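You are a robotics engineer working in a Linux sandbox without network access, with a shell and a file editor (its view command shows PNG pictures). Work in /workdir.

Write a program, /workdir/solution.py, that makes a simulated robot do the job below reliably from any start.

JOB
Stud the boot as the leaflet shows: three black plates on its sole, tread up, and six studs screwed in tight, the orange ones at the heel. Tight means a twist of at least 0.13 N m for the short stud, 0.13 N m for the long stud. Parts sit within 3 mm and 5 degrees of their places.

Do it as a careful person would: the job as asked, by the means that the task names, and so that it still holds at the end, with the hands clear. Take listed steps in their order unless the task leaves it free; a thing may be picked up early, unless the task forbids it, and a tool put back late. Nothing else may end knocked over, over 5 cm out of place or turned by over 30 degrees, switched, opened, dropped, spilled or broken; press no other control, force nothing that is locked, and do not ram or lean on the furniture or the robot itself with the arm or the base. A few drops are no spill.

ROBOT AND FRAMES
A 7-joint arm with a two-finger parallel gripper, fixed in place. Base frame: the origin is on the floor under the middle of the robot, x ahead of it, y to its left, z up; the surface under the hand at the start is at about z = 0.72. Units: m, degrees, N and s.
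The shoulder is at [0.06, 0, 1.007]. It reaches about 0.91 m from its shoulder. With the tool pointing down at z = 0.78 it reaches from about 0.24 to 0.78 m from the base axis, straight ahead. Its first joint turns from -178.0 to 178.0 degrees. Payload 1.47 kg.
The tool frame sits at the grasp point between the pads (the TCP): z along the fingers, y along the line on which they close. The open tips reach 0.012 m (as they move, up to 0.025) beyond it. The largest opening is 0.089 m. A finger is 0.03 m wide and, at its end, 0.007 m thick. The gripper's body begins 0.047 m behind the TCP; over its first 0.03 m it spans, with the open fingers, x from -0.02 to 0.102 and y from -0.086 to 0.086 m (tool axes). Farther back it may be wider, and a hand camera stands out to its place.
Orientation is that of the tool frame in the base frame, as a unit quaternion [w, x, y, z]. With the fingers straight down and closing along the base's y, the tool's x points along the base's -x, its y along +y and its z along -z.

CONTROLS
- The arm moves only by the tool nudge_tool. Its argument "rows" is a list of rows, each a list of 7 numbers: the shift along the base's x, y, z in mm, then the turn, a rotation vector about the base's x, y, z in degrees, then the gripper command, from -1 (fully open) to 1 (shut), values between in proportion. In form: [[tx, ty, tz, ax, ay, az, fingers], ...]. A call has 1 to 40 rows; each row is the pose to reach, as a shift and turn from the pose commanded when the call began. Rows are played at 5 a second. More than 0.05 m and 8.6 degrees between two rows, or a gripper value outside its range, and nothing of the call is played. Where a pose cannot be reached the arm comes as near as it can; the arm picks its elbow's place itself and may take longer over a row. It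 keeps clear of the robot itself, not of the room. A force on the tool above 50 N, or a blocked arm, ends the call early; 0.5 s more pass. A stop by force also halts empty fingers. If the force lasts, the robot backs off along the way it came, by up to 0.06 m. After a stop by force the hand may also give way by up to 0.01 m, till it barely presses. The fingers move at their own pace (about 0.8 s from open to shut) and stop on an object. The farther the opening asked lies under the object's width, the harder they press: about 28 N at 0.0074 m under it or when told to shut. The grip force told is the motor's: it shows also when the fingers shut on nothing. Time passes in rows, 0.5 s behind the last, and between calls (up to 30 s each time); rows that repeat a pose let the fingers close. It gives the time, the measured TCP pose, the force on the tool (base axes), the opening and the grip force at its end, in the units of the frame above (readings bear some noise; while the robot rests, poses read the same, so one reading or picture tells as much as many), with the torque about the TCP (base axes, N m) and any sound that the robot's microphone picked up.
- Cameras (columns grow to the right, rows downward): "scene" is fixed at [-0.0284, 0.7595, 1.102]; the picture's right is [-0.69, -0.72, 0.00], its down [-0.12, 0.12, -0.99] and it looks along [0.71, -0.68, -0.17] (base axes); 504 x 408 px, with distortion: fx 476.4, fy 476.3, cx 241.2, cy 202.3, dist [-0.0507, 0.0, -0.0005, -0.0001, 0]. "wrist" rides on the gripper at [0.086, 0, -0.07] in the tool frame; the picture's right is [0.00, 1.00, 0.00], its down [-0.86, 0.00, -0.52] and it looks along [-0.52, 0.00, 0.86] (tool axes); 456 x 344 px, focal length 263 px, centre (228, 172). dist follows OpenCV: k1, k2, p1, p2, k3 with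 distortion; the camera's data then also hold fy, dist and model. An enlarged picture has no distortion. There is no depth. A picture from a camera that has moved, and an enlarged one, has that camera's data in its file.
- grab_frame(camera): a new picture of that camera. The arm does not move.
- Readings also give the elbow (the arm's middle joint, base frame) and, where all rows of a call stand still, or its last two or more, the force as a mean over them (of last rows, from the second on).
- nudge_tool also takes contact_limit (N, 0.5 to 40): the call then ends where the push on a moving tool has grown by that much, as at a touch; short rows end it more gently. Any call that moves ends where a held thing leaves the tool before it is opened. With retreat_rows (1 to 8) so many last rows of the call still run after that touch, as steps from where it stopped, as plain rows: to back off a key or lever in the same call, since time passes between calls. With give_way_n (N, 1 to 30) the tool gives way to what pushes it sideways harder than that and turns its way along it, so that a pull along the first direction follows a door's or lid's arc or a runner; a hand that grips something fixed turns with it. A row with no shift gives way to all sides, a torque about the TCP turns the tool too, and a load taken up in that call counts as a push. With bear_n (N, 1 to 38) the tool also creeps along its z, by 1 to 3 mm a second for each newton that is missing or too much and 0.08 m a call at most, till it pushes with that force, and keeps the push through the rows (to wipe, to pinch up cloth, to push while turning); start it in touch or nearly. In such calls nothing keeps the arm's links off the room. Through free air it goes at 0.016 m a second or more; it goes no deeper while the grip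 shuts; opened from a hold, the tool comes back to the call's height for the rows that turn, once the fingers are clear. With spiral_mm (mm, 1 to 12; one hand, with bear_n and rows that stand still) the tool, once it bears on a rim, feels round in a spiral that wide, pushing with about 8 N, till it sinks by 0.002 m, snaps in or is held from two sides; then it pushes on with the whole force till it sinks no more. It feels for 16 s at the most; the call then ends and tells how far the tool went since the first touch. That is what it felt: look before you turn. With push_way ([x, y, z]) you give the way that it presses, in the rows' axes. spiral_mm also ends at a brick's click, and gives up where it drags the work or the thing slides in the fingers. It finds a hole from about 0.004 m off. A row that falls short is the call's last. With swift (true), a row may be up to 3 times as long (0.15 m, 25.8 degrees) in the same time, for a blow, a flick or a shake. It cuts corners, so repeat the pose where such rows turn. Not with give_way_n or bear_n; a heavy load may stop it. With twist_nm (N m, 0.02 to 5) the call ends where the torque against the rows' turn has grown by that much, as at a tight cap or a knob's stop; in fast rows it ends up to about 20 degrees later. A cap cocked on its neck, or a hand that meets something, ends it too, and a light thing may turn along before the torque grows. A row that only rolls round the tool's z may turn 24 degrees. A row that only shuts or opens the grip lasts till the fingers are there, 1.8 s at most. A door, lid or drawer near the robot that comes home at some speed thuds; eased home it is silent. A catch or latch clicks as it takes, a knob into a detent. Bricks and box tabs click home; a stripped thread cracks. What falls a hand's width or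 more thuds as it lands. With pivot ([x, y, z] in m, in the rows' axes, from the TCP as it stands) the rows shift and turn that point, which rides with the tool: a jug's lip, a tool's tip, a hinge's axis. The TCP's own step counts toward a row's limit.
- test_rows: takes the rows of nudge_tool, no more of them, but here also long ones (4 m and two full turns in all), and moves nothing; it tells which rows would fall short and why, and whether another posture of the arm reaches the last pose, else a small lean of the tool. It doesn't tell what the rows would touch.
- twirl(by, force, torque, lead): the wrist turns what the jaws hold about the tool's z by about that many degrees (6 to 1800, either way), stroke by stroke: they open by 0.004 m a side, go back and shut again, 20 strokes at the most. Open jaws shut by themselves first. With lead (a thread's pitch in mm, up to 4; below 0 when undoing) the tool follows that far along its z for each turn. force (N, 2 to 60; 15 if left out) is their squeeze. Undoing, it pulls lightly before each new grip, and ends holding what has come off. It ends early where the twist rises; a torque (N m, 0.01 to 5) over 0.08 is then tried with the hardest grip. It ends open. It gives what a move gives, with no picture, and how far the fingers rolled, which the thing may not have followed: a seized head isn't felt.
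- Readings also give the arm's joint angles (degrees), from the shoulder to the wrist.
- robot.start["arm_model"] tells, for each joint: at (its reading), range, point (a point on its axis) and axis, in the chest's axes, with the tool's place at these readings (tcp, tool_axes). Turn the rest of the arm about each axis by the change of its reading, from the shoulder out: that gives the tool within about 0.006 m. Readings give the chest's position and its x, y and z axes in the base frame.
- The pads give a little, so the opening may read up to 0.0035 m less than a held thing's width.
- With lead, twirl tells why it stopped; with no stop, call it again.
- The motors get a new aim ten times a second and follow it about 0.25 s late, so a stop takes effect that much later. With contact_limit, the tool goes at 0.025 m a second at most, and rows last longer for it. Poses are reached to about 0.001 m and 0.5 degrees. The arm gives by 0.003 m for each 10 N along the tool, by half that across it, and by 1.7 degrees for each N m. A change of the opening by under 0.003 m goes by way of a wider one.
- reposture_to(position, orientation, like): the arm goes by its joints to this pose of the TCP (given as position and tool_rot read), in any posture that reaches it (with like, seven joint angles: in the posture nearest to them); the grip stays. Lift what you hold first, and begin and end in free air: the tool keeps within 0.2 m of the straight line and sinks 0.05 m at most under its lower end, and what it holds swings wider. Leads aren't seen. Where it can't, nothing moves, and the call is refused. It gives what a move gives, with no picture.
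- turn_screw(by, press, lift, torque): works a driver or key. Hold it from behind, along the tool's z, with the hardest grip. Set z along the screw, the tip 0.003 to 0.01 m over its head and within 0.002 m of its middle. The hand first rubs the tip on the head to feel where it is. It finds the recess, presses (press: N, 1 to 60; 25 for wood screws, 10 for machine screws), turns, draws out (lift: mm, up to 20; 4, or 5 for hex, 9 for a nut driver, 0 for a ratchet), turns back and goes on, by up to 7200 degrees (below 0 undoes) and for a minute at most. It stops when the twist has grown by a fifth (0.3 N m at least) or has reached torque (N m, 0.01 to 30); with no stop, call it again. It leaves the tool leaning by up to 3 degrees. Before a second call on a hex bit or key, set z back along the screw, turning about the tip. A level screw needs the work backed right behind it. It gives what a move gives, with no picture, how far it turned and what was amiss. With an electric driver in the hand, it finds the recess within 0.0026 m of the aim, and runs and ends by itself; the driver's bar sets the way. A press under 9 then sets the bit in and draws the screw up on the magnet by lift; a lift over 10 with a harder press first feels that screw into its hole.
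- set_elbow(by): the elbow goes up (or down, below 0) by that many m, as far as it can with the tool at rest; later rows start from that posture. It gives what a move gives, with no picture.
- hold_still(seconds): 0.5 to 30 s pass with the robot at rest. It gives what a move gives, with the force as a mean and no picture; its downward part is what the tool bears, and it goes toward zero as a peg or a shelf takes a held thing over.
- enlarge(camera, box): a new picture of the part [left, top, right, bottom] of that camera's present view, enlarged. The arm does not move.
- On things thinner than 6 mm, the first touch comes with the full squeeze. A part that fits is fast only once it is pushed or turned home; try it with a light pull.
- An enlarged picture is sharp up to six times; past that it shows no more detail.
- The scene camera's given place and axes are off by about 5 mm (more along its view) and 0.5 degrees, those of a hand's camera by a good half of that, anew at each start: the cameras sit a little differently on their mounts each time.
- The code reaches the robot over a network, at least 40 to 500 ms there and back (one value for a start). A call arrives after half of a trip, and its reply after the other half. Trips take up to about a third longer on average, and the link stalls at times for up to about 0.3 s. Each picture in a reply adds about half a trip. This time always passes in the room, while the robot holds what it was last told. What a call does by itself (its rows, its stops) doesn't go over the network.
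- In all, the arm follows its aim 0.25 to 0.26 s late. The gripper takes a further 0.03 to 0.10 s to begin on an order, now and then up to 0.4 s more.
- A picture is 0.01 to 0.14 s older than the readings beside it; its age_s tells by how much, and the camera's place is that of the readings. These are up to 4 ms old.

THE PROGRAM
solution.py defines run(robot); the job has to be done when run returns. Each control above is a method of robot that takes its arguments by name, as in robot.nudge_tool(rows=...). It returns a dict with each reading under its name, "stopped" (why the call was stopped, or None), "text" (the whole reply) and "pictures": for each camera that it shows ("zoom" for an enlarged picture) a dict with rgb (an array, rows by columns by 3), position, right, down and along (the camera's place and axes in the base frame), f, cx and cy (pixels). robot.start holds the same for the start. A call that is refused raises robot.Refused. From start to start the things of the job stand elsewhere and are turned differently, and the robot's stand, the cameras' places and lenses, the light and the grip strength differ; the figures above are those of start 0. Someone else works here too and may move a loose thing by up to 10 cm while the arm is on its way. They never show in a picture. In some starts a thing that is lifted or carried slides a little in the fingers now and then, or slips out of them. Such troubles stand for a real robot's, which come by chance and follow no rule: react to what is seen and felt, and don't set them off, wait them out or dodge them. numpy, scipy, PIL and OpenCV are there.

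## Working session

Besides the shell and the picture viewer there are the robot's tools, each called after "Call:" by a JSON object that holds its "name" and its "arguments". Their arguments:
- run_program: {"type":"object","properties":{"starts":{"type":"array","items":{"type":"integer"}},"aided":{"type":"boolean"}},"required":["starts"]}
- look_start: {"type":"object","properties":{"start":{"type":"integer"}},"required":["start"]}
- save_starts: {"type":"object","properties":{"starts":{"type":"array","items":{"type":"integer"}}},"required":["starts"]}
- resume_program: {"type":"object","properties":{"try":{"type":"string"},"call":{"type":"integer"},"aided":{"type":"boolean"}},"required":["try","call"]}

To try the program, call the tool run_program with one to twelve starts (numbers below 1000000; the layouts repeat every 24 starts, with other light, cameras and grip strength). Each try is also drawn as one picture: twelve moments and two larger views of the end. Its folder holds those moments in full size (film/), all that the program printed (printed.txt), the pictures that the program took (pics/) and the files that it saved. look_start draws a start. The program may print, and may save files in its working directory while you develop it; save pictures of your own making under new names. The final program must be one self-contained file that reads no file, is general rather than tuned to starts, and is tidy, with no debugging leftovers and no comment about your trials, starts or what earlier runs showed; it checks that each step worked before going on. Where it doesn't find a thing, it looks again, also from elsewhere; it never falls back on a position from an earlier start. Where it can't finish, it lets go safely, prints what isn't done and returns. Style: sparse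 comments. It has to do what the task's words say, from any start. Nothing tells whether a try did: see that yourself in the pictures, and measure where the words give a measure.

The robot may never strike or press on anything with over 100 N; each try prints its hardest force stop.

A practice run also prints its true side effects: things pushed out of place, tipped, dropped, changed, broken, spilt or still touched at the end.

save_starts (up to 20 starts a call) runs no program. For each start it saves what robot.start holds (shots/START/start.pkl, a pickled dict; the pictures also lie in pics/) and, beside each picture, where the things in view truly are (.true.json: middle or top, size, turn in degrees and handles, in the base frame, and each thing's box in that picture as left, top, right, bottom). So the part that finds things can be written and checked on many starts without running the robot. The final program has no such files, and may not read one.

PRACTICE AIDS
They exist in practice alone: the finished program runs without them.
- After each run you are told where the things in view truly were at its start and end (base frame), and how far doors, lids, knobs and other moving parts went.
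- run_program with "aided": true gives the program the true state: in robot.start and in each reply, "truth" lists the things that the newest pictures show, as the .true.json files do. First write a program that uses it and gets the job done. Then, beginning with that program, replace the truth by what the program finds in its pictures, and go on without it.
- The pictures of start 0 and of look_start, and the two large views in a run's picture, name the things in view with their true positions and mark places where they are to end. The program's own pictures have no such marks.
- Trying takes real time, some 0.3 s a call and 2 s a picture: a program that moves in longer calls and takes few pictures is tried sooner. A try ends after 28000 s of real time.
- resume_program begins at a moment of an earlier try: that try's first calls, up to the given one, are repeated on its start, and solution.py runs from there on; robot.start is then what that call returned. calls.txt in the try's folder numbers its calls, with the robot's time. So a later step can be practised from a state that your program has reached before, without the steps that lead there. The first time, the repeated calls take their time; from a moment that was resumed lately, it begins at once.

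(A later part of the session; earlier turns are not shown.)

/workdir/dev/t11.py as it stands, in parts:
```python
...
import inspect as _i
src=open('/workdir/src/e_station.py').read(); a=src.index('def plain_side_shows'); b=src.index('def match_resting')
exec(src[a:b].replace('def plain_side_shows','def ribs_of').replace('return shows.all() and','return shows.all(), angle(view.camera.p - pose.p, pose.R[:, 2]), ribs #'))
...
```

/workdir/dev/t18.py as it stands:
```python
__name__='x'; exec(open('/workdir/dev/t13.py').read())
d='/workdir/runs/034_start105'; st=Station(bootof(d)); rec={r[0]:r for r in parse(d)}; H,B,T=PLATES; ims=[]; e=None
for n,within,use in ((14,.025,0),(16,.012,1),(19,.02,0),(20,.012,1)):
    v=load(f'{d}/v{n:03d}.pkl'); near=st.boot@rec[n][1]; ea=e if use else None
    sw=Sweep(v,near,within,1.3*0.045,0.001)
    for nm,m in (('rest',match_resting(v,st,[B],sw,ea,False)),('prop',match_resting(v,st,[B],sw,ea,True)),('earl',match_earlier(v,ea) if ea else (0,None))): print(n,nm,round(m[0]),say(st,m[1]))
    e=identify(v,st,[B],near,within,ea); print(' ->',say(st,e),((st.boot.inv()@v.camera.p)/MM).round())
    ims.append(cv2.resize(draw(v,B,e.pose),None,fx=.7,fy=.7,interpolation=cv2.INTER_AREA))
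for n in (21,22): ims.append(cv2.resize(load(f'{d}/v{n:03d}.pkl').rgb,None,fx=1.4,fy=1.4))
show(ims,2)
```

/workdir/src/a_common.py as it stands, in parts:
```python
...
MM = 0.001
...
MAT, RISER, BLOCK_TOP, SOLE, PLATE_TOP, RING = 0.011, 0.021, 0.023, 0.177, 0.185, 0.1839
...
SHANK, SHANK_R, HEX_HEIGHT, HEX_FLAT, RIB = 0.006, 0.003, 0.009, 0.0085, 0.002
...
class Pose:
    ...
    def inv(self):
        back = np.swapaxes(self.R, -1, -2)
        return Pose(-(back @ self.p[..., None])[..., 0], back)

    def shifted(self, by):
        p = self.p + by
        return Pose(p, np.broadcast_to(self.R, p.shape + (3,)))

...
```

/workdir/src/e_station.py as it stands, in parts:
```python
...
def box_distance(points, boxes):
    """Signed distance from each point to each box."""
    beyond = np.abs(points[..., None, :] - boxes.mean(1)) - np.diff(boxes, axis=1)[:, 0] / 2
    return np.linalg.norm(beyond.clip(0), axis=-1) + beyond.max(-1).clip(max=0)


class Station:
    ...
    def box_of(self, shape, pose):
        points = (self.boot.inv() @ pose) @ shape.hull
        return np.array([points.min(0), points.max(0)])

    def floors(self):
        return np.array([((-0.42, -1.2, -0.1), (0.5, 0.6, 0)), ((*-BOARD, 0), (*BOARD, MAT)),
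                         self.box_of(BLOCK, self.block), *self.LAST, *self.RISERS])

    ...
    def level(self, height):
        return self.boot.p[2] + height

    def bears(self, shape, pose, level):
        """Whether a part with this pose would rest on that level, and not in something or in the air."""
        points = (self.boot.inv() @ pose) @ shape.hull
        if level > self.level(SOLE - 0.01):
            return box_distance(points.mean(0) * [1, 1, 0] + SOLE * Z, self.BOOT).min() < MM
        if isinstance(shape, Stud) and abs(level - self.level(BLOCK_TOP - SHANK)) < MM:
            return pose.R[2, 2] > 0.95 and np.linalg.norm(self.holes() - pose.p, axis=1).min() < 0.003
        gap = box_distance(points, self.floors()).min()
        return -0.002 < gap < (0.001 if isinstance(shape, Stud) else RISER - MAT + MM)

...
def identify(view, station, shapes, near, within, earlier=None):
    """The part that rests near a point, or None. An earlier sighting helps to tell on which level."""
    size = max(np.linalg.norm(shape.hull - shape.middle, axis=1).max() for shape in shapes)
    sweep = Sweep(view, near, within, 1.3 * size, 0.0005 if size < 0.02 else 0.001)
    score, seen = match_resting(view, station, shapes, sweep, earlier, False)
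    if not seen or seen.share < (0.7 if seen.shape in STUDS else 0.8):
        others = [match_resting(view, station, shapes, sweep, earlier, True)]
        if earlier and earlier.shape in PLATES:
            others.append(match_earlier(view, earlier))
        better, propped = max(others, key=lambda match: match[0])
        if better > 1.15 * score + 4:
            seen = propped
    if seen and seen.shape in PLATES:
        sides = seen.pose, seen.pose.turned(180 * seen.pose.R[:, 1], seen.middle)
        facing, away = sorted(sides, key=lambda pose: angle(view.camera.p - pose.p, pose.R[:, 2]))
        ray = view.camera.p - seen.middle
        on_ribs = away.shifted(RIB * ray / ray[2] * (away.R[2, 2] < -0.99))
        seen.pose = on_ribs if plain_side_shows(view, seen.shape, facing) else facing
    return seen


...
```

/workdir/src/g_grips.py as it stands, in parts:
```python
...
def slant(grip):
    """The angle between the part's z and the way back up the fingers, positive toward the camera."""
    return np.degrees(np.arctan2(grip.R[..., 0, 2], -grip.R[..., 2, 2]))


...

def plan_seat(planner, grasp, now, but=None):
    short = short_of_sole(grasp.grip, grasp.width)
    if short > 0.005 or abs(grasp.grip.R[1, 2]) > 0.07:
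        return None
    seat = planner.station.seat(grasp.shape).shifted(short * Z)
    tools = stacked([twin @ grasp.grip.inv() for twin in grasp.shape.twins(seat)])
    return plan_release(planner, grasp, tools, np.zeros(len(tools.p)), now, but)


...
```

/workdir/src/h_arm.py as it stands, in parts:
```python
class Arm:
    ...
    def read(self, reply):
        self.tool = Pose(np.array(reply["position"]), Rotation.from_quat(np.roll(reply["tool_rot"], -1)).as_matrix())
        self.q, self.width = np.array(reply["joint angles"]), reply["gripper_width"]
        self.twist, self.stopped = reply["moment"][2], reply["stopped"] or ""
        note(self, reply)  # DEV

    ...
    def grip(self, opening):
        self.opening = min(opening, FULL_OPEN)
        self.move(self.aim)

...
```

View /workdir/pics/a.png

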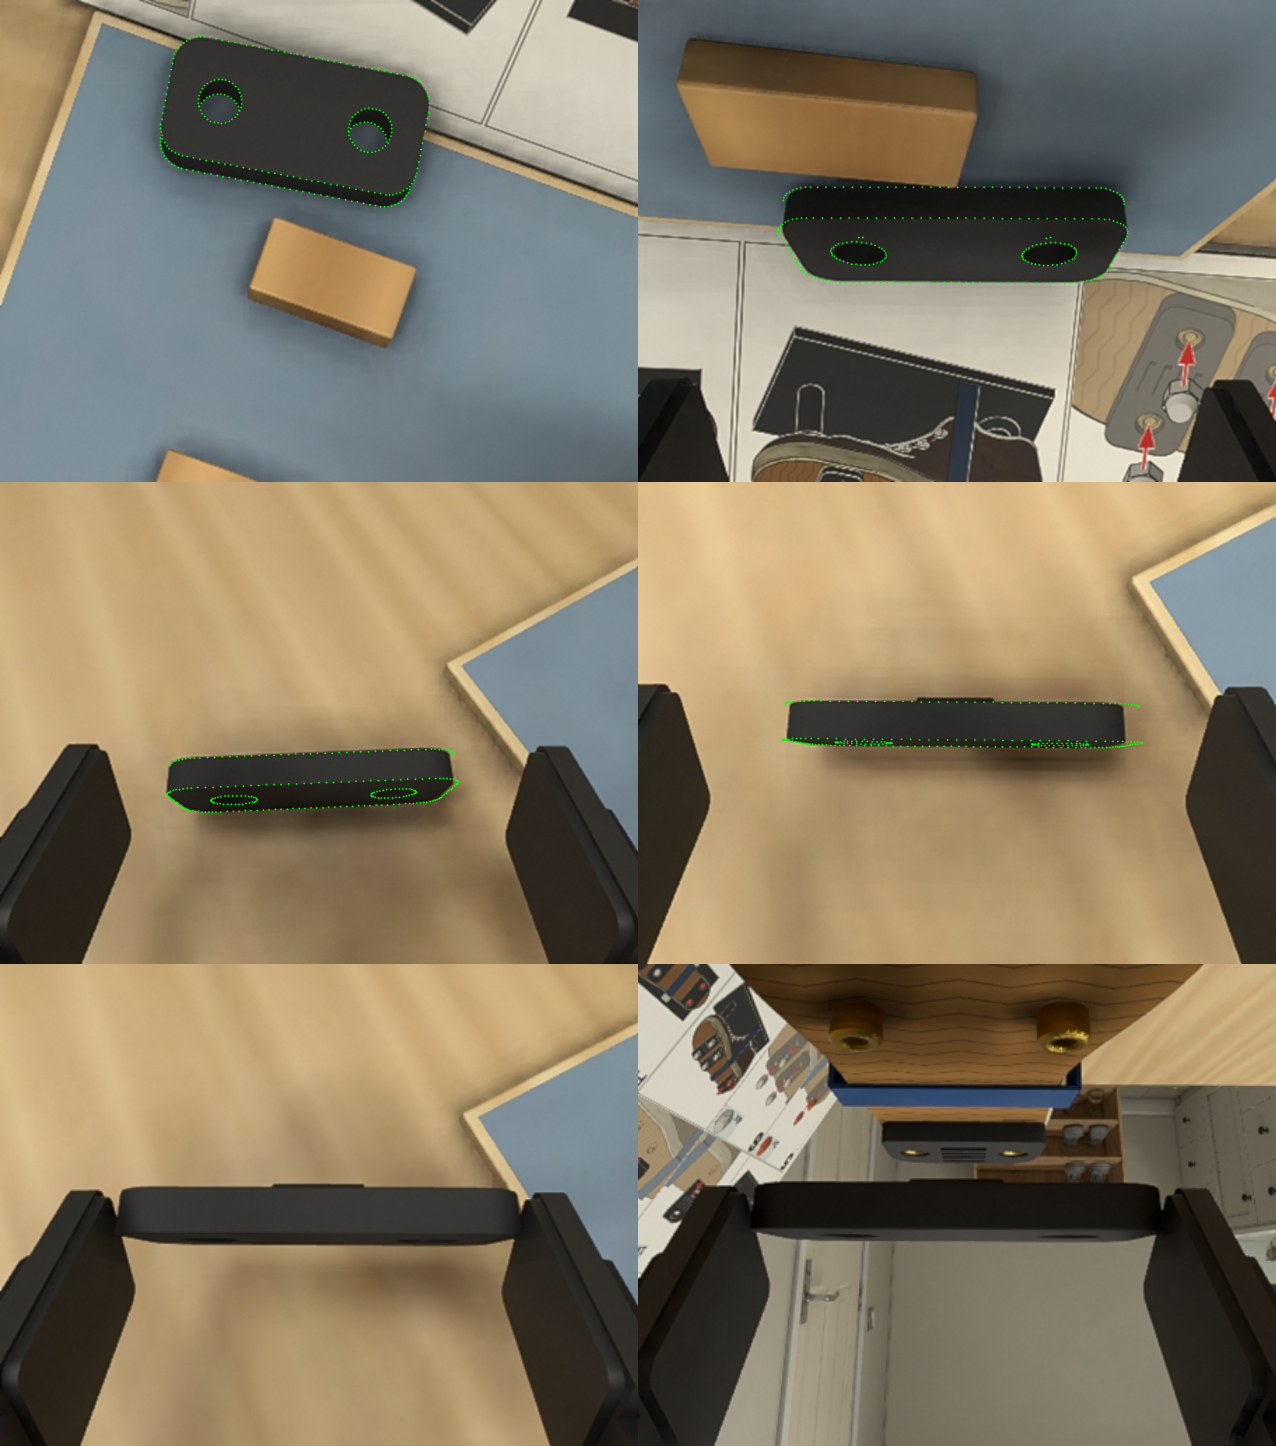

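```bash
cd /workdir; cat runs/01[89]_*/log.txt | grep "grasp .* plate" | sed 's/.*grasp \(.*\) plate.* w\([0-9]*\) .*slant \(-\?[0-9]*\).*/\1 w\2 \3/' | sort | uniq -c; echo; cat runs/022_*/log.txt | grep "grasp .* plate" | sed 's/.*slant \(-\?[0-9]*\).*/\1/' | sort -n | uniq -c | tr '\n' ';'; echo; cat runs/022_*/log.txt | grep -c "does not go over"; cat runs/022_*/log.txt | grep "grasp .* plate\|does not go over" | grep -B1 "does not go" | cut -c1-130; cat dev/x7.py
```

```text
      6 ball w38 -10
     13 ball w38 -5
     15 ball w38 0
      2 ball w38 10
      2 ball w38 5
      2 ball w82 20
     12 ball w82 25
     11 heel w46 -5
     25 heel w46 0
     14 heel w46 10
     48 toe w38 0

      1 -155;      1 -150;      4 -90;      1 -85;      5 -30;      4 -25;      4 -20;     17 -15;     17 -10;     22 -5;     98 0;     13 5;     25 10;      1 15;      4 20;     13 25;      5 30;      2 35;      5 40;      1 45;      2 50;      1 55;      6 60;      1 65;      3 90;     16 145;      5 150;      1 165;
0
import os as _os
_rng = np.random.default_rng(int.from_bytes(_os.urandom(4), "little"))
_CAP[0] = 3000
_Job = Job
class Job(_Job):
    armed = False
    def truth(self, shape):
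        self.arm.robot.grab_frame(camera="scene"); self.arm.robot.grab_frame(camera="wrist")
        r = self.arm.robot.hold_still(seconds=0.5)
        return [(rel(self, np.array(t["centre"])).round().astype(int).tolist(), t.get("tilt"), t.get("yaw")) for t in r.get("truth", []) if t["name"] == shape.name and "centre" in t]
    def travel(self, posture, pose):
        if self.held and self.armed and pose.p[2] > 0.89:
            self.armed -= 1; arm = self.arm; self.back_out()
            stops = self.planner.route(arm.q, posture, self.boxes())
            if stops:
                legs = np.array([arm.q, *stops]); P = self.chain.forward(legs)[0].p
                s = np.r_[0, np.cumsum(np.linalg.norm(np.diff(P, axis=0), axis=1) + 0.01)]; u = _rng.uniform() ** 1.5; at = u * s[-1]
                k = int(np.searchsorted(s, at)); f = (at - s[k - 1]) / (s[k] - s[k - 1])
                for q in legs[1:k]: self.swing_to(q)
                self.swing_to(legs[k - 1] + f * (legs[k] - legs[k - 1]))
                shape = self.held.shape; before = self.truth(shape)
                arm.grip(self.held.width + 0.008); arm.robot.hold_still(seconds=2); arm.grip(0)
                after = self.truth(shape)
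                log("DROP", shape.name, round(u, 2), "from", rel(self, arm.tool.p).round(), "to", [a for a in after if not any(np.abs(np.subtract(a[0], b[0])).max() < 3 for b in before)])
                self.check_hold()
        return _Job.travel(self, posture, pose)
    def check_plate(self, plate): pass
    def screw_in(self, shape, socket):
        self.arm.twirl(by=500, lead=PITCH, torque=SNUG); return 1.0
    def work(self):
        self.attempt(self.find_station)
        for step in PLATES:
            self.armed, patience, t0 = 2, 22, self.arm.reply["time_s"]
            while step not in self.fitted and patience > 0:
                patience -= self.attempt(self.fit_plate if step in PLATES else self.fit_stud, step)
            log("RESULT", getattr(step, "name", step), step in self.fitted, 22 - patience, self.armed, round(self.arm.reply["time_s"] - t0))
            if step not in self.fitted and self.held: self.held.setbacks = 4; self.attempt(self.carry)
```

```bash
cd /workdir; python3 - <<'E'
def sub(p,old,new):
    s=open(p).read(); assert s.count(old)==1,(p,old); open(p,'w').write(s.replace(old,new))
p='src/e_station.py'
sub(p,'''        ray = view.camera.p - seen.middle
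        on_ribs = away.shifted(RIB * ray / ray[2] * (away.R[2, 2] < -0.99))
''','''        ray, rise = view.camera.p - seen.middle, np.clip(RIB - station.height(seen.shape, away), 0, RIB)
        on_ribs = away.shifted(rise * ray / ray[2]) if away.R[2, 2] < -0.99 else away
''')
sub(p,'''    def bears(self, shape, pose, level):
''','''    def height(self, shape, pose):
        """How far a part with this pose is off the ground."""
        return box_distance((self.boot.inv() @ pose) @ shape.hull, self.floors()).min()

    def bears(self, shape, pose, level):
''')
sub(p,'''        points = (self.boot.inv() @ pose) @ shape.hull
        if level > self.level(SOLE - 0.01):
            return box_distance(points.mean(0) * [1, 1, 0] + SOLE * Z, self.BOOT).min() < MM
''','''        if level > self.level(SOLE - 0.01):
            middle = (self.boot.inv() @ pose) @ shape.hull.mean(0)
            return box_distance(middle * [1, 1, 0] + SOLE * Z, self.BOOT).min() < MM
''')
sub(p,'''        gap = box_distance(points, self.floors()).min()
        return -0.002 < gap < (0.001''','''        return -0.002 < self.height(shape, pose) < (0.001''')
p='src/g_grips.py'
sub(p,'''def plan_seat(planner, grasp, now, but=None):
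''','''def plan_seat(planner, grasp, now, but=None):
    """A way to put a plate on the sole, unless it is held askew or so that the camera sees only its edge."""
''')
sub(p,"abs(grasp.grip.R[1, 2]) > 0.07:","abs(grasp.grip.R[1, 2]) > 0.07 or slant(grasp.grip) < -33:")
E
python3 dev/t18.py | grep -e '->'; python3 dev/t17.py; python3 dev/build.py dev/x7.py; ls runs | grep ^022
```

```text
 -> ('ball plate', 180, array([128.5, 266.8,  17. ]), 0.94) [-75. 241. 386.]
 -> ('ball plate', 179, array([127.4, 265.7,  17.1]), 0.8) [ -4. 246.  82.]
 -> ('ball plate', 90, array([-210.1,  323.6,   19.8]), 0.88) [-223.  294.  170.]
 -> ('ball plate', 90, array([-209.3,  322.9,   26.7]), 0.88) [-211.  312.  184.]
[0.7343 0.487  0.7375] 179.91213754099206 -80.89885428164308
0 None None
-30 (21.7, array([  56.,   69.,  -31.,   58.,   12.,   29., -147.]), 35, True) None
-40 (22.0, array([  61.,   72.,  -40.,   57.,   27.,   31., -154.]), 35, True) None
-60 (22.7, array([  67.,   80.,  -59.,   54.,   53.,   38., -164.]), 35, True) [ 71.  79. -61.  67.  48.  26.  26.]
-75 (23.2, array([  70.,   87.,  -74.,   53.,   71.,   44., -167.]), 35, True) [ 75.  89. -77.  65.  70.  35.  19.]
-90 (26.9, array([ 80., 101., -87.,  65.,  92.,  33.,  10.]), 50, True) None
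1872 lines
022_start24
022_start26
022_start28
022_start29
022_start31
022_start33
022_start34
022_start36
022_start37
022_start38
022_start43
022_start46
```

Call:
{"name": "run_program", "arguments": {"starts": [24,25,26,27,28,29,33,34,37,38,42,46], "aided": true}}

```text
start 24: the program ran to its end; ended at 378 s after 293 calls; force stops 0; side effects: none; picture: runs/035_start24/film.png
truly, at the start (base frame, m): toe plate middle [0.58, 0.21, 0.746], turned -2.0 degrees; heel plate middle [0.66, 0.216, 0.746], turned 3.0 degrees; ball plate middle [0.74, 0.208, 0.746], turned 0.0 degrees; short stud middle [0.512, -0.214, 0.742], turned 7.0 degrees; short stud middle [0.667, -0.24, 0.748], turned -73.0 degrees; short stud middle [0.672, -0.339, 0.739], turned 170.0 degrees; short stud middle [0.718, -0.338, 0.739], turned 10.0 degrees; long stud middle [0.522, -0.342, 0.745], turned -147.0 degrees; long stud middle [0.717, -0.195, 0.74], turned 178.0 degrees; boot on its last middle [0.655, -0.03, 0.818], turned -90.0 degrees
truly, at the end (base frame, m): toe plate middle [0.653, -0.098, 0.902], turned 90.0 degrees; heel plate middle [0.655, 0.073, 0.902], turned -90.0 degrees; ball plate middle [0.74, 0.097, 0.736], turned 37.0 degrees; short stud middle [0.512, -0.214, 0.742], turned 7.0 degrees; short stud middle [0.667, -0.24, 0.748], turned -73.0 degrees; short stud middle [0.672, -0.339, 0.739], turned 170.0 degrees; short stud middle [0.718, -0.338, 0.739], turned 10.0 degrees; long stud middle [0.522, -0.342, 0.745], turned -147.0 degrees; long stud middle [0.717, -0.195, 0.74], turned 178.0 degrees; boot on its last middle [0.655, -0.03, 0.818], turned -90.0 degrees; boot stud work board middle [0.655, -0.03, 0.731], turned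 -90.0 degrees
Trouble: the heel plate slipped out
Trouble: the heel plate slipped out
Trouble: the ball plate slipped out
Trouble: no ball plate can be gripped
Trouble: no ball plate can be gripped
Trouble: no ball plate can be gripped
Trouble: no ball plate can be gripped
Trouble: no ball plate can be gripped
Trouble: the toe plate slipped out
Trouble: the toe plate slipped out
Done: heel plate.
Not done: ball plate.
Done: toe plate.
Not done: stud 1 of the heel plate.
Not done: stud 2 of the heel plate.
Not done: stud 1 of the ball plate.
Not done: stud 2 of the ball plate.
Not done: stud 1 of the toe plate.
Not done: stud 2 of the toe plate.

start 25: the program ran to its end; ended at 566 s after 408 calls; force stops 0; side effects: none; picture: runs/035_start25/film.png
truly, at the start (base frame, m): toe plate middle [0.53, 0.36, 0.746], turned -2.0 degrees; heel plate middle [0.61, 0.365, 0.746], turned 3.0 degrees; ball plate middle [0.69, 0.358, 0.746], turned 0.0 degrees; short stud middle [0.473, -0.068, 0.742], turned 13.0 degrees; short stud middle [0.606, -0.053, 0.739], turned 79.0 degrees; short stud middle [0.616, -0.234, 0.728], turned 173.0 degrees; short stud middle [0.713, -0.109, 0.742], turned 102.0 degrees; long stud middle [0.527, -0.208, 0.745], turned 87.0 degrees; long stud middle [0.717, -0.075, 0.745], turned 64.0 degrees; boot on its last middle [0.605, 0.12, 0.818], turned -90.0 degrees
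truly, at the end (base frame, m): toe plate middle [0.603, 0.051, 0.902], turned -90.0 degrees; heel plate middle [0.605, 0.222, 0.902], turned -90.0 degrees; ball plate middle [0.711, 0.195, 0.736], turned -35.0 degrees; short stud middle [0.473, -0.068, 0.742], turned 13.0 degrees; short stud middle [0.606, -0.053, 0.739], turned 82.0 degrees; short stud middle [0.616, -0.234, 0.728], turned 173.0 degrees; short stud middle [0.713, -0.109, 0.742], turned 102.0 degrees; long stud middle [0.527, -0.208, 0.745], turned 87.0 degrees; long stud middle [0.717, -0.075, 0.745], turned 64.0 degrees; boot on its last middle [0.605, 0.12, 0.818], turned -90.0 degrees; boot stud work board middle [0.605, 0.12, 0.731], turned -90.0 degrees
Trouble: the heel plate slipped out
Trouble: the heel plate slipped out
Trouble: the ball plate slipped out
Trouble: no ball plate can be gripped
Trouble: no ball plate can be gripped
Trouble: no ball plate can be gripped
Trouble: no ball plate can be gripped
Trouble: no ball plate can be gripped
Trouble: the toe plate slipped out
Trouble: the toe plate slipped out
Done: heel plate.
Not done: ball plate.
Done: toe plate.
Not done: stud 1 of the heel plate.
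Not done: stud 2 of the heel plate.
Not done: stud 1 of the ball plate.
Not done: stud 2 of the ball plate.
Not done: stud 1 of the toe plate.
Not done: stud 2 of the toe plate.

start 26: the program ran to its end; ended at 457 s after 345 calls; force stops 0; side effects: none; picture: runs/035_start26/film.png
truly, at the start (base frame, m): toe plate middle [0.58, 0.36, 0.746], turned -2.0 degrees; heel plate middle [0.66, 0.365, 0.746], turned 3.0 degrees; short stud middle [0.525, -0.026, 0.742], turned 123.0 degrees; short stud middle [0.667, -0.09, 0.748], turned -73.0 degrees; short stud middle [0.667, -0.152, 0.748], turned -56.0 degrees; short stud middle [0.693, -0.211, 0.742], turned -37.0 degrees; long stud middle [0.461, -0.119, 0.729], turned 86.0 degrees; long stud middle [0.741, -0.056, 0.745], turned 71.0 degrees
truly, at the end (base frame, m): toe plate middle [0.653, 0.051, 0.902], turned -90.0 degrees; heel plate middle [0.655, 0.223, 0.902], turned -90.0 degrees; ball plate middle [0.738, 0.283, 0.736], turned -31.0 degrees; short stud middle [0.525, -0.026, 0.742], turned 123.0 degrees; short stud middle [0.667, -0.09, 0.748], turned -73.0 degrees; short stud middle [0.667, -0.152, 0.748], turned -56.0 degrees; short stud middle [0.693, -0.211, 0.742], turned -37.0 degrees; long stud middle [0.461, -0.119, 0.729], turned 86.0 degrees; long stud middle [0.741, -0.056, 0.745], turned 71.0 degrees; boot on its last middle [0.655, 0.12, 0.818], turned -90.0 degrees; boot stud work board middle [0.655, 0.12, 0.731], turned -90.0 degrees
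Trouble: the heel plate slipped out
Trouble: the heel plate slipped out
Trouble: the ball plate slipped out
Trouble: no ball plate can be gripped
Trouble: no ball plate can be gripped
Trouble: no ball plate can be gripped
Trouble: no ball plate can be gripped
Trouble: no ball plate can be gripped
Trouble: the toe plate slipped out
Trouble: the toe plate slipped out
Trouble: the fingers did not close on the toe plate
Done: heel plate.
Not done: ball plate.
Done: toe plate.
Not done: stud 1 of the heel plate.
Not done: stud 2 of the heel plate.
Not done: stud 1 of the ball plate.
Not done: stud 2 of the ball plate.
Not done: stud 1 of the toe plate.
Not done: stud 2 of the toe plate.

start 27: the program ran to its end; ended at 530 s after 377 calls; force stops 0; side effects: none; picture: runs/035_start27/film.png
truly, at the start (base frame, m): toe plate middle [0.53, 0.46, 0.746], turned -2.0 degrees; heel plate middle [0.61, 0.465, 0.746], turned 3.0 degrees; ball plate middle [0.69, 0.458, 0.746], turned 0.0 degrees; short stud middle [0.473, 0.091, 0.742], turned 53.0 degrees; short stud middle [0.64, 0.046, 0.742], turned -57.0 degrees; short stud middle [0.617, -0.052, 0.748], turned -56.0 degrees; short stud middle [0.679, -0.052, 0.748], turned -39.0 degrees; long stud middle [0.501, -0.043, 0.745], turned -83.0 degrees; long stud middle [0.711, 0.063, 0.745], turned 38.0 degrees; boot on its last middle [0.605, 0.22, 0.818], turned -90.0 degrees
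truly, at the end (base frame, m): toe plate middle [0.603, 0.151, 0.902], turned -90.0 degrees; heel plate middle [0.605, 0.322, 0.902], turned -90.0 degrees; ball plate middle [0.679, 0.338, 0.747], turned -48.0 degrees; short stud middle [0.473, 0.091, 0.742], turned 53.0 degrees; short stud middle [0.64, 0.046, 0.742], turned -57.0 degrees; short stud middle [0.617, -0.052, 0.748], turned -56.0 degrees; short stud middle [0.679, -0.052, 0.748], turned -39.0 degrees; long stud middle [0.501, -0.043, 0.745], turned -83.0 degrees; long stud middle [0.711, 0.063, 0.745], turned 38.0 degrees; boot on its last middle [0.605, 0.22, 0.818], turned -90.0 degrees; boot stud work board middle [0.605, 0.22, 0.731], turned -90.0 degrees
Trouble: the heel plate slipped out
Trouble: the heel plate slipped out
Trouble: the ball plate slipped out
Trouble: no ball plate can be gripped
Trouble: no ball plate can be gripped
Trouble: no ball plate can be gripped
Trouble: no ball plate can be gripped
Trouble: no ball plate can be gripped
Trouble: the toe plate slipped out
Trouble: the toe plate slipped out
Trouble: the toe plate slipped out
Done: heel plate.
Not done: ball plate.
Done: toe plate.
Not done: stud 1 of the heel plate.
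Not done: stud 2 of the heel plate.
Not done: stud 1 of the ball plate.
Not done: stud 2 of the ball plate.
Not done: stud 1 of the toe plate.
Not done: stud 2 of the toe plate.

start 28: the program ran to its end; ended at 503 s after 316 calls; force stops 0; side effects: none; picture: runs/035_start28/film.png
truly, at the start (base frame, m): toe plate middle [0.53, 0.26, 0.746], turned -2.0 degrees; heel plate middle [0.61, 0.265, 0.746], turned 3.0 degrees; ball plate middle [0.69, 0.258, 0.746], turned 0.0 degrees; short stud middle [0.569, -0.154, 0.739], turned -98.0 degrees; short stud middle [0.628, -0.159, 0.742], turned 56.0 degrees; short stud middle [0.617, -0.252, 0.748], turned -56.0 degrees; short stud middle [0.669, -0.292, 0.742], turned 28.0 degrees; long stud middle [0.576, -0.311, 0.745], turned -45.0 degrees; long stud middle [0.772, -0.223, 0.729], turned 172.0 degrees; boot on its last middle [0.605, 0.02, 0.818], turned -90.0 degrees; boot stud work board middle [0.605, 0.02, 0.731], turned -90.0 degrees
truly, at the end (base frame, m): toe plate middle [0.603, -0.048, 0.902], turned 90.0 degrees; heel plate middle [0.605, 0.123, 0.902], turned -90.0 degrees; ball plate middle [0.605, 0.002, 0.902], turned -90.0 degrees; short stud middle [0.569, -0.154, 0.739], turned -98.0 degrees; short stud middle [0.628, -0.159, 0.742], turned 56.0 degrees; short stud middle [0.617, -0.252, 0.748], turned -56.0 degrees; short stud middle [0.669, -0.292, 0.742], turned 28.0 degrees; long stud middle [0.576, -0.311, 0.745], turned -45.0 degrees; long stud middle [0.772, -0.223, 0.729], turned 172.0 degrees; boot on its last middle [0.605, 0.02, 0.818], turned -90.0 degrees; boot stud work board middle [0.605, 0.02, 0.731], turned -90.0 degrees
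Trouble: the heel plate slipped out
Trouble: the heel plate slipped out
Trouble: the heel plate slipped out
Trouble: the ball plate slipped out
Trouble: the ball plate slipped out
Trouble: the toe plate slipped out
Trouble: the toe plate slipped out
Done: heel plate.
Done: ball plate.
Done: toe plate.
Not done: stud 1 of the heel plate.
Not done: stud 2 of the heel plate.
Not done: stud 1 of the ball plate.
Not done: stud 2 of the ball plate.
Not done: stud 1 of the toe plate.
Not done: stud 2 of the toe plate.

start 29: the program ran to its end; ended at 467 s after 280 calls; force stops 0; side effects: none; picture: runs/035_start29/film.png
truly, at the start (base frame, m): toe plate middle [0.53, 0.21, 0.746], turned -2.0 degrees; heel plate middle [0.61, 0.215, 0.746], turned 3.0 degrees; ball plate middle [0.69, 0.208, 0.746], turned 0.0 degrees; short stud middle [0.555, -0.24, 0.748], turned -90.0 degrees; short stud middle [0.617, -0.24, 0.748], turned -73.0 degrees; short stud middle [0.656, -0.36, 0.742], turned 2.0 degrees; short stud middle [0.779, -0.259, 0.731], turned -29.0 degrees; long stud middle [0.594, -0.343, 0.745], turned -144.0 degrees; long stud middle [0.722, -0.191, 0.745], turned -84.0 degrees; boot on its last middle [0.605, -0.03, 0.818], turned -90.0 degrees
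truly, at the end (base frame, m): toe plate middle [0.566, 0.113, 0.746], turned 149.0 degrees; heel plate middle [0.605, 0.073, 0.902], turned -90.0 degrees; ball plate middle [0.605, -0.048, 0.902], turned 90.0 degrees; short stud middle [0.555, -0.24, 0.748], turned -90.0 degrees; short stud middle [0.617, -0.24, 0.748], turned -73.0 degrees; short stud middle [0.656, -0.36, 0.742], turned 2.0 degrees; short stud middle [0.779, -0.259, 0.731], turned -29.0 degrees; long stud middle [0.594, -0.343, 0.745], turned -144.0 degrees; long stud middle [0.722, -0.191, 0.745], turned -84.0 degrees; boot on its last middle [0.605, -0.03, 0.818], turned -90.0 degrees; boot stud work board middle [0.605, -0.03, 0.731], turned -90.0 degrees
Trouble: the heel plate slipped out
Trouble: the heel plate slipped out
Trouble: the ball plate slipped out
Trouble: the ball plate slipped out
Trouble: the toe plate slipped out
Trouble: no toe plate can be gripped
Trouble: no toe plate can be gripped
Trouble: no toe plate can be gripped
Trouble: no toe plate can be gripped
Trouble: no toe plate can be gripped
Done: heel plate.
Done: ball plate.
Not done: toe plate.
Not done: stud 1 of the heel plate.
Not done: stud 2 of the heel plate.
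Not done: stud 1 of the ball plate.
Not done: stud 2 of the ball plate.
Not done: stud 1 of the toe plate.
Not done: stud 2 of the toe plate.

start 33: the program ran to its end; ended at 668 s after 414 calls; force stops 0; side effects: none; picture: runs/035_start33/film.png
truly, at the start (base frame, m): toe plate middle [0.53, 0.46, 0.746], turned -2.0 degrees; heel plate middle [0.61, 0.465, 0.746], turned 3.0 degrees; ball plate middle [0.69, 0.458, 0.746], turned 0.0 degrees; short stud middle [0.568, 0.048, 0.739], turned -20.0 degrees; short stud middle [0.611, 0.058, 0.742], turned -86.0 degrees; short stud middle [0.617, -0.052, 0.748], turned -56.0 degrees; short stud middle [0.68, -0.085, 0.742], turned 28.0 degrees; long stud middle [0.483, -0.045, 0.745], turned 96.0 degrees; long stud middle [0.729, 0.021, 0.745], turned 24.0 degrees; boot on its last middle [0.605, 0.22, 0.818], turned -90.0 degrees
truly, at the end (base frame, m): toe plate middle [0.604, 0.169, 0.907], turned 85.0 degrees; heel plate middle [0.605, 0.323, 0.902], turned -90.0 degrees; ball plate middle [0.729, 0.315, 0.736], turned -17.0 degrees; short stud middle [0.568, 0.048, 0.739], turned -20.0 degrees; short stud middle [0.611, 0.058, 0.742], turned -86.0 degrees; short stud middle [0.617, -0.052, 0.748], turned -56.0 degrees; short stud middle [0.68, -0.085, 0.742], turned 28.0 degrees; long stud middle [0.483, -0.045, 0.745], turned 96.0 degrees; long stud middle [0.729, 0.021, 0.745], turned 24.0 degrees; boot on its last middle [0.605, 0.22, 0.818], turned -90.0 degrees; boot stud work board middle [0.605, 0.22, 0.731], turned -90.0 degrees
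Trouble: the heel plate slipped out
Trouble: the heel plate slipped out
Trouble: the ball plate slipped out
Trouble: no ball plate can be gripped
Trouble: no ball plate can be gripped
Trouble: no ball plate can be gripped
Trouble: no ball plate can be gripped
Trouble: no ball plate can be gripped
Trouble: the toe plate slipped out
Trouble: the toe plate slipped out
Trouble: no toe plate can be gripped
Trouble: no toe plate can be gripped
Trouble: no toe plate can be gripped
Trouble: no toe plate can be gripped
Trouble: no toe plate can be gripped
Done: heel plate.
Not done: ball plate.
Not done: toe plate.
Not done: stud 1 of the heel plate.
Not done: stud 2 of the heel plate.
Not done: stud 1 of the ball plate.
Not done: stud 2 of the ball plate.
Not done: stud 1 of the toe plate.
Not done: stud 2 of the toe plate.

start 34: the program ran to its end; ended at 600 s after 409 calls; force stops 0; side effects: none; picture: runs/035_start34/film.png
truly, at the start (base frame, m): toe plate middle [0.53, 0.46, 0.746], turned -2.0 degrees; heel plate middle [0.61, 0.465, 0.746], turned 3.0 degrees; ball plate middle [0.69, 0.458, 0.746], turned 0.0 degrees; short stud middle [0.449, 0.064, 0.731], turned -49.0 degrees; short stud middle [0.602, 0.048, 0.739], turned 9.0 degrees; short stud middle [0.592, -0.088, 0.739], turned 170.0 degrees; short stud middle [0.679, -0.052, 0.748], turned -39.0 degrees; long stud middle [0.466, -0.063, 0.745], turned 121.0 degrees; long stud middle [0.68, 0.045, 0.745], turned 125.0 degrees; boot on its last middle [0.605, 0.22, 0.818], turned -90.0 degrees
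truly, at the end (base frame, m): toe plate middle [0.603, 0.152, 0.902], turned -90.0 degrees; heel plate middle [0.605, 0.322, 0.902], turned -90.0 degrees; ball plate middle [0.605, 0.202, 0.902], turned -90.0 degrees; short stud middle [0.449, 0.064, 0.731], turned -49.0 degrees; short stud middle [0.602, 0.048, 0.739], turned 9.0 degrees; short stud middle [0.592, -0.088, 0.739], turned 170.0 degrees; short stud middle [0.679, -0.052, 0.748], turned -39.0 degrees; long stud middle [0.466, -0.063, 0.745], turned 121.0 degrees; long stud middle [0.68, 0.045, 0.745], turned 125.0 degrees; boot on its last middle [0.605, 0.22, 0.818], turned -90.0 degrees; boot stud work board middle [0.605, 0.22, 0.731], turned -90.0 degrees
Trouble: the heel plate slipped out
Trouble: the heel plate slipped out
Trouble: the ball plate slipped out
Trouble: the ball plate slipped out
Trouble: the toe plate slipped out
Trouble: the toe plate slipped out
Done: heel plate.
Done: ball plate.
Done: toe plate.
Not done: stud 1 of the heel plate.
Not done: stud 2 of the heel plate.
Not done: stud 1 of the ball plate.
Not done: stud 2 of the ball plate.
Not done: stud 1 of the toe plate.
Not done: stud 2 of the toe plate.

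start 37: the program ran to its end; ended at 1231 s after 749 calls; force stops 0; side effects: none; picture: runs/035_start37/film.png
truly, at the start (base frame, m): toe plate middle [0.53, 0.26, 0.746], turned -2.0 degrees; heel plate middle [0.61, 0.265, 0.746], turned 3.0 degrees; ball plate middle [0.69, 0.258, 0.746], turned 0.0 degrees; short stud middle [0.518, -0.212, 0.739], turned -92.0 degrees; short stud middle [0.617, -0.19, 0.748], turned -73.0 degrees; short stud middle [0.672, -0.349, 0.731], turned 34.0 degrees; short stud middle [0.736, -0.332, 0.731], turned -51.0 degrees; long stud middle [0.596, -0.385, 0.729], turned 11.0 degrees; long stud middle [0.804, -0.157, 0.729], turned 100.0 degrees; boot on its last middle [0.605, 0.02, 0.818], turned -90.0 degrees
truly, at the end (base frame, m): toe plate middle [0.563, -0.036, 0.907], turned -96.0 degrees; heel plate middle [0.605, 0.123, 0.902], turned -90.0 degrees; ball plate middle [0.605, 0.002, 0.902], turned -90.0 degrees; short stud middle [0.518, -0.212, 0.739], turned -92.0 degrees; short stud middle [0.617, -0.19, 0.748], turned -73.0 degrees; short stud middle [0.672, -0.349, 0.731], turned 34.0 degrees; short stud middle [0.736, -0.332, 0.731], turned -51.0 degrees; long stud middle [0.596, -0.385, 0.729], turned 11.0 degrees; long stud middle [0.804, -0.157, 0.729], turned 100.0 degrees; boot on its last middle [0.605, 0.02, 0.818], turned -90.0 degrees; boot stud work board middle [0.605, 0.02, 0.731], turned -90.0 degrees
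Trouble: the heel plate slipped out
Trouble: the heel plate slipped out
Trouble: the ball plate slipped out
Trouble: the ball plate slipped out
Trouble: the toe plate slipped out
Trouble: the toe plate slipped out
Trouble: no toe plate was found
Trouble: no toe plate was found
Trouble: no toe plate was found
Trouble: no toe plate was found
Done: heel plate.
Done: ball plate.
Not done: toe plate.
Not done: stud 1 of the heel plate.
Not done: stud 2 of the heel plate.
Not done: stud 1 of the ball plate.
Not done: stud 2 of the ball plate.
Not done: stud 1 of the toe plate.
Not done: stud 2 of the toe plate.

start 38: the program ran to its end; ended at 721 s after 472 calls; force stops 0; side effects: none; picture: runs/035_start38/film.png
truly, at the start (base frame, m): toe plate middle [0.53, 0.46, 0.746], turned -2.0 degrees; heel plate middle [0.61, 0.466, 0.746], turned 3.0 degrees; ball plate middle [0.69, 0.458, 0.746], turned 0.0 degrees; short stud middle [0.522, 0.002, 0.742], turned -94.0 degrees; short stud middle [0.647, 0.047, 0.739], turned 169.0 degrees; short stud middle [0.632, -0.155, 0.731], turned 89.0 degrees; short stud middle [0.739, -0.112, 0.742], turned 129.0 degrees; long stud middle [0.562, -0.139, 0.734], turned -139.0 degrees; long stud middle [0.732, 0.012, 0.745], turned -113.0 degrees; boot on its last middle [0.605, 0.22, 0.818], turned -90.0 degrees; boot stud work board middle [0.605, 0.22, 0.731], turned -90.0 degrees
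truly, at the end (base frame, m): toe plate middle [0.603, 0.151, 0.902], turned 90.0 degrees; heel plate middle [0.605, 0.322, 0.902], turned -90.0 degrees; ball plate middle [0.723, 0.281, 0.736], turned 106.0 degrees; short stud middle [0.522, 0.002, 0.742], turned -94.0 degrees; short stud middle [0.647, 0.047, 0.739], turned 169.0 degrees; short stud middle [0.632, -0.155, 0.731], turned 89.0 degrees; short stud middle [0.739, -0.112, 0.742], turned 129.0 degrees; long stud middle [0.562, -0.139, 0.734], turned -139.0 degrees; long stud middle [0.732, 0.012, 0.745], turned -113.0 degrees; boot on its last middle [0.605, 0.22, 0.818], turned -90.0 degrees; boot stud work board middle [0.605, 0.22, 0.731], turned -90.0 degrees
Trouble: the heel plate slipped out
Trouble: the heel plate slipped out
Trouble: the ball plate slipped out
Trouble: the ball plate slipped out
Trouble: the ball plate slipped out
Trouble: no ball plate can be gripped
Trouble: no ball plate can be gripped
Trouble: no ball plate can be gripped
Trouble: no ball plate can be gripped
Trouble: the toe plate slipped out
Trouble: the toe plate slipped out
Done: heel plate.
Not done: ball plate.
Done: toe plate.
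Not done: stud 1 of the heel plate.
Not done: stud 2 of the heel plate.
Not done: stud 1 of the ball plate.
Not done: stud 2 of the ball plate.
Not done: stud 1 of the toe plate.
Not done: stud 2 of the toe plate.

start 42: the program ran to its end; ended at 749 s after 391 calls; force stops 0; side effects: none; picture: runs/035_start42/film.png
truly, at the start (base frame, m): toe plate middle [0.53, 0.46, 0.746], turned -2.0 degrees; heel plate middle [0.61, 0.465, 0.746], turned 3.0 degrees; ball plate middle [0.69, 0.458, 0.746], turned 0.0 degrees; short stud middle [0.506, 0.002, 0.742], turned 72.0 degrees; short stud middle [0.616, 0.047, 0.739], turned 99.0 degrees; short stud middle [0.604, -0.146, 0.731], turned -78.0 degrees; short stud middle [0.731, -0.104, 0.742], turned -74.0 degrees; long stud middle [0.551, -0.161, 0.734], turned 168.0 degrees; long stud middle [0.682, 0.039, 0.745], turned 156.0 degrees; boot on its last middle [0.605, 0.22, 0.818], turned -90.0 degrees
truly, at the end (base frame, m): toe plate middle [0.399, 0.301, 0.725], turned 105.0 degrees; heel plate middle [0.605, 0.323, 0.902], turned -90.0 degrees; ball plate middle [0.756, 0.344, 0.734], turned 2.0 degrees; short stud middle [0.506, 0.002, 0.742], turned 72.0 degrees; short stud middle [0.616, 0.047, 0.739], turned 98.0 degrees; short stud middle [0.604, -0.146, 0.731], turned -78.0 degrees; short stud middle [0.731, -0.104, 0.742], turned -74.0 degrees; long stud middle [0.551, -0.161, 0.734], turned 168.0 degrees; long stud middle [0.682, 0.039, 0.745], turned 156.0 degrees; boot on its last middle [0.605, 0.22, 0.818], turned -90.0 degrees; boot stud work board middle [0.605, 0.22, 0.731], turned -90.0 degrees
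Trouble: the heel plate slipped out
Trouble: the heel plate slipped out
Trouble: the ball plate slipped out
Trouble: no ball plate can be gripped
Trouble: no ball plate can be gripped
Trouble: the ball plate slipped out
Trouble: the ball plate does not go over its sockets
Trouble: the ball plate does not go over its sockets
Trouble: the ball plate does not go over its sockets
Trouble: the ball plate does not go over its sockets
Trouble: the ball plate does not go over its sockets
Trouble: no toe plate can be gripped
Trouble: no toe plate can be gripped
Trouble: no toe plate can be gripped
Trouble: no toe plate can be gripped
Trouble: no toe plate can be gripped
Trouble: no toe plate can be gripped
Done: heel plate.
Not done: ball plate.
Not done: toe plate.
Not done: stud 1 of the heel plate.
Not done: stud 2 of the heel plate.
Not done: stud 1 of the ball plate.
Not done: stud 2 of the ball plate.
Not done: stud 1 of the toe plate.
Not done: stud 2 of the toe plate.

start 46: the program ran to its end; ended at 385 s after 292 calls; force stops 0; side effects: none; picture: runs/035_start46/film.png
truly, at the start (base frame, m): toe plate middle [0.53, 0.26, 0.746], turned -2.0 degrees; heel plate middle [0.61, 0.265, 0.746], turned 3.0 degrees; ball plate middle [0.69, 0.258, 0.746], turned 0.0 degrees; short stud middle [0.541, -0.15, 0.742], turned -83.0 degrees; short stud middle [0.617, -0.19, 0.748], turned -73.0 degrees; short stud middle [0.609, -0.29, 0.742], turned -70.0 degrees; short stud middle [0.689, -0.293, 0.742], turned 63.0 degrees; long stud middle [0.544, -0.297, 0.74], turned 88.0 degrees; long stud middle [0.766, -0.176, 0.734], turned -108.0 degrees
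truly, at the end (base frame, m): toe plate middle [0.603, -0.049, 0.902], turned -90.0 degrees; heel plate middle [0.605, 0.123, 0.902], turned -90.0 degrees; ball plate middle [0.698, 0.103, 0.736], turned 17.0 degrees; short stud middle [0.541, -0.15, 0.742], turned -83.0 degrees; short stud middle [0.617, -0.19, 0.748], turned -73.0 degrees; short stud middle [0.609, -0.29, 0.742], turned -70.0 degrees; short stud middle [0.689, -0.293, 0.742], turned 63.0 degrees; long stud middle [0.544, -0.297, 0.74], turned 88.0 degrees; long stud middle [0.766, -0.176, 0.734], turned -108.0 degrees; boot on its last middle [0.605, 0.02, 0.818], turned -90.0 degrees; boot stud work board middle [0.605, 0.02, 0.731], turned -90.0 degrees
Trouble: the heel plate slipped out
Trouble: the heel plate slipped out
Trouble: the ball plate slipped out
Trouble: no ball plate can be gripped
Trouble: no ball plate can be gripped
Trouble: no ball plate can be gripped
Trouble: no ball plate can be gripped
Trouble: no ball plate can be gripped
Trouble: the toe plate slipped out
Trouble: the toe plate slipped out
Done: heel plate.
Not done: ball plate.
Done: toe plate.
Not done: stud 1 of the heel plate.
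Not done: stud 2 of the heel plate.
Not done: stud 1 of the ball plate.
Not done: stud 2 of the ball plate.
Not done: stud 1 of the toe plate.
Not done: stud 2 of the toe plate.
```

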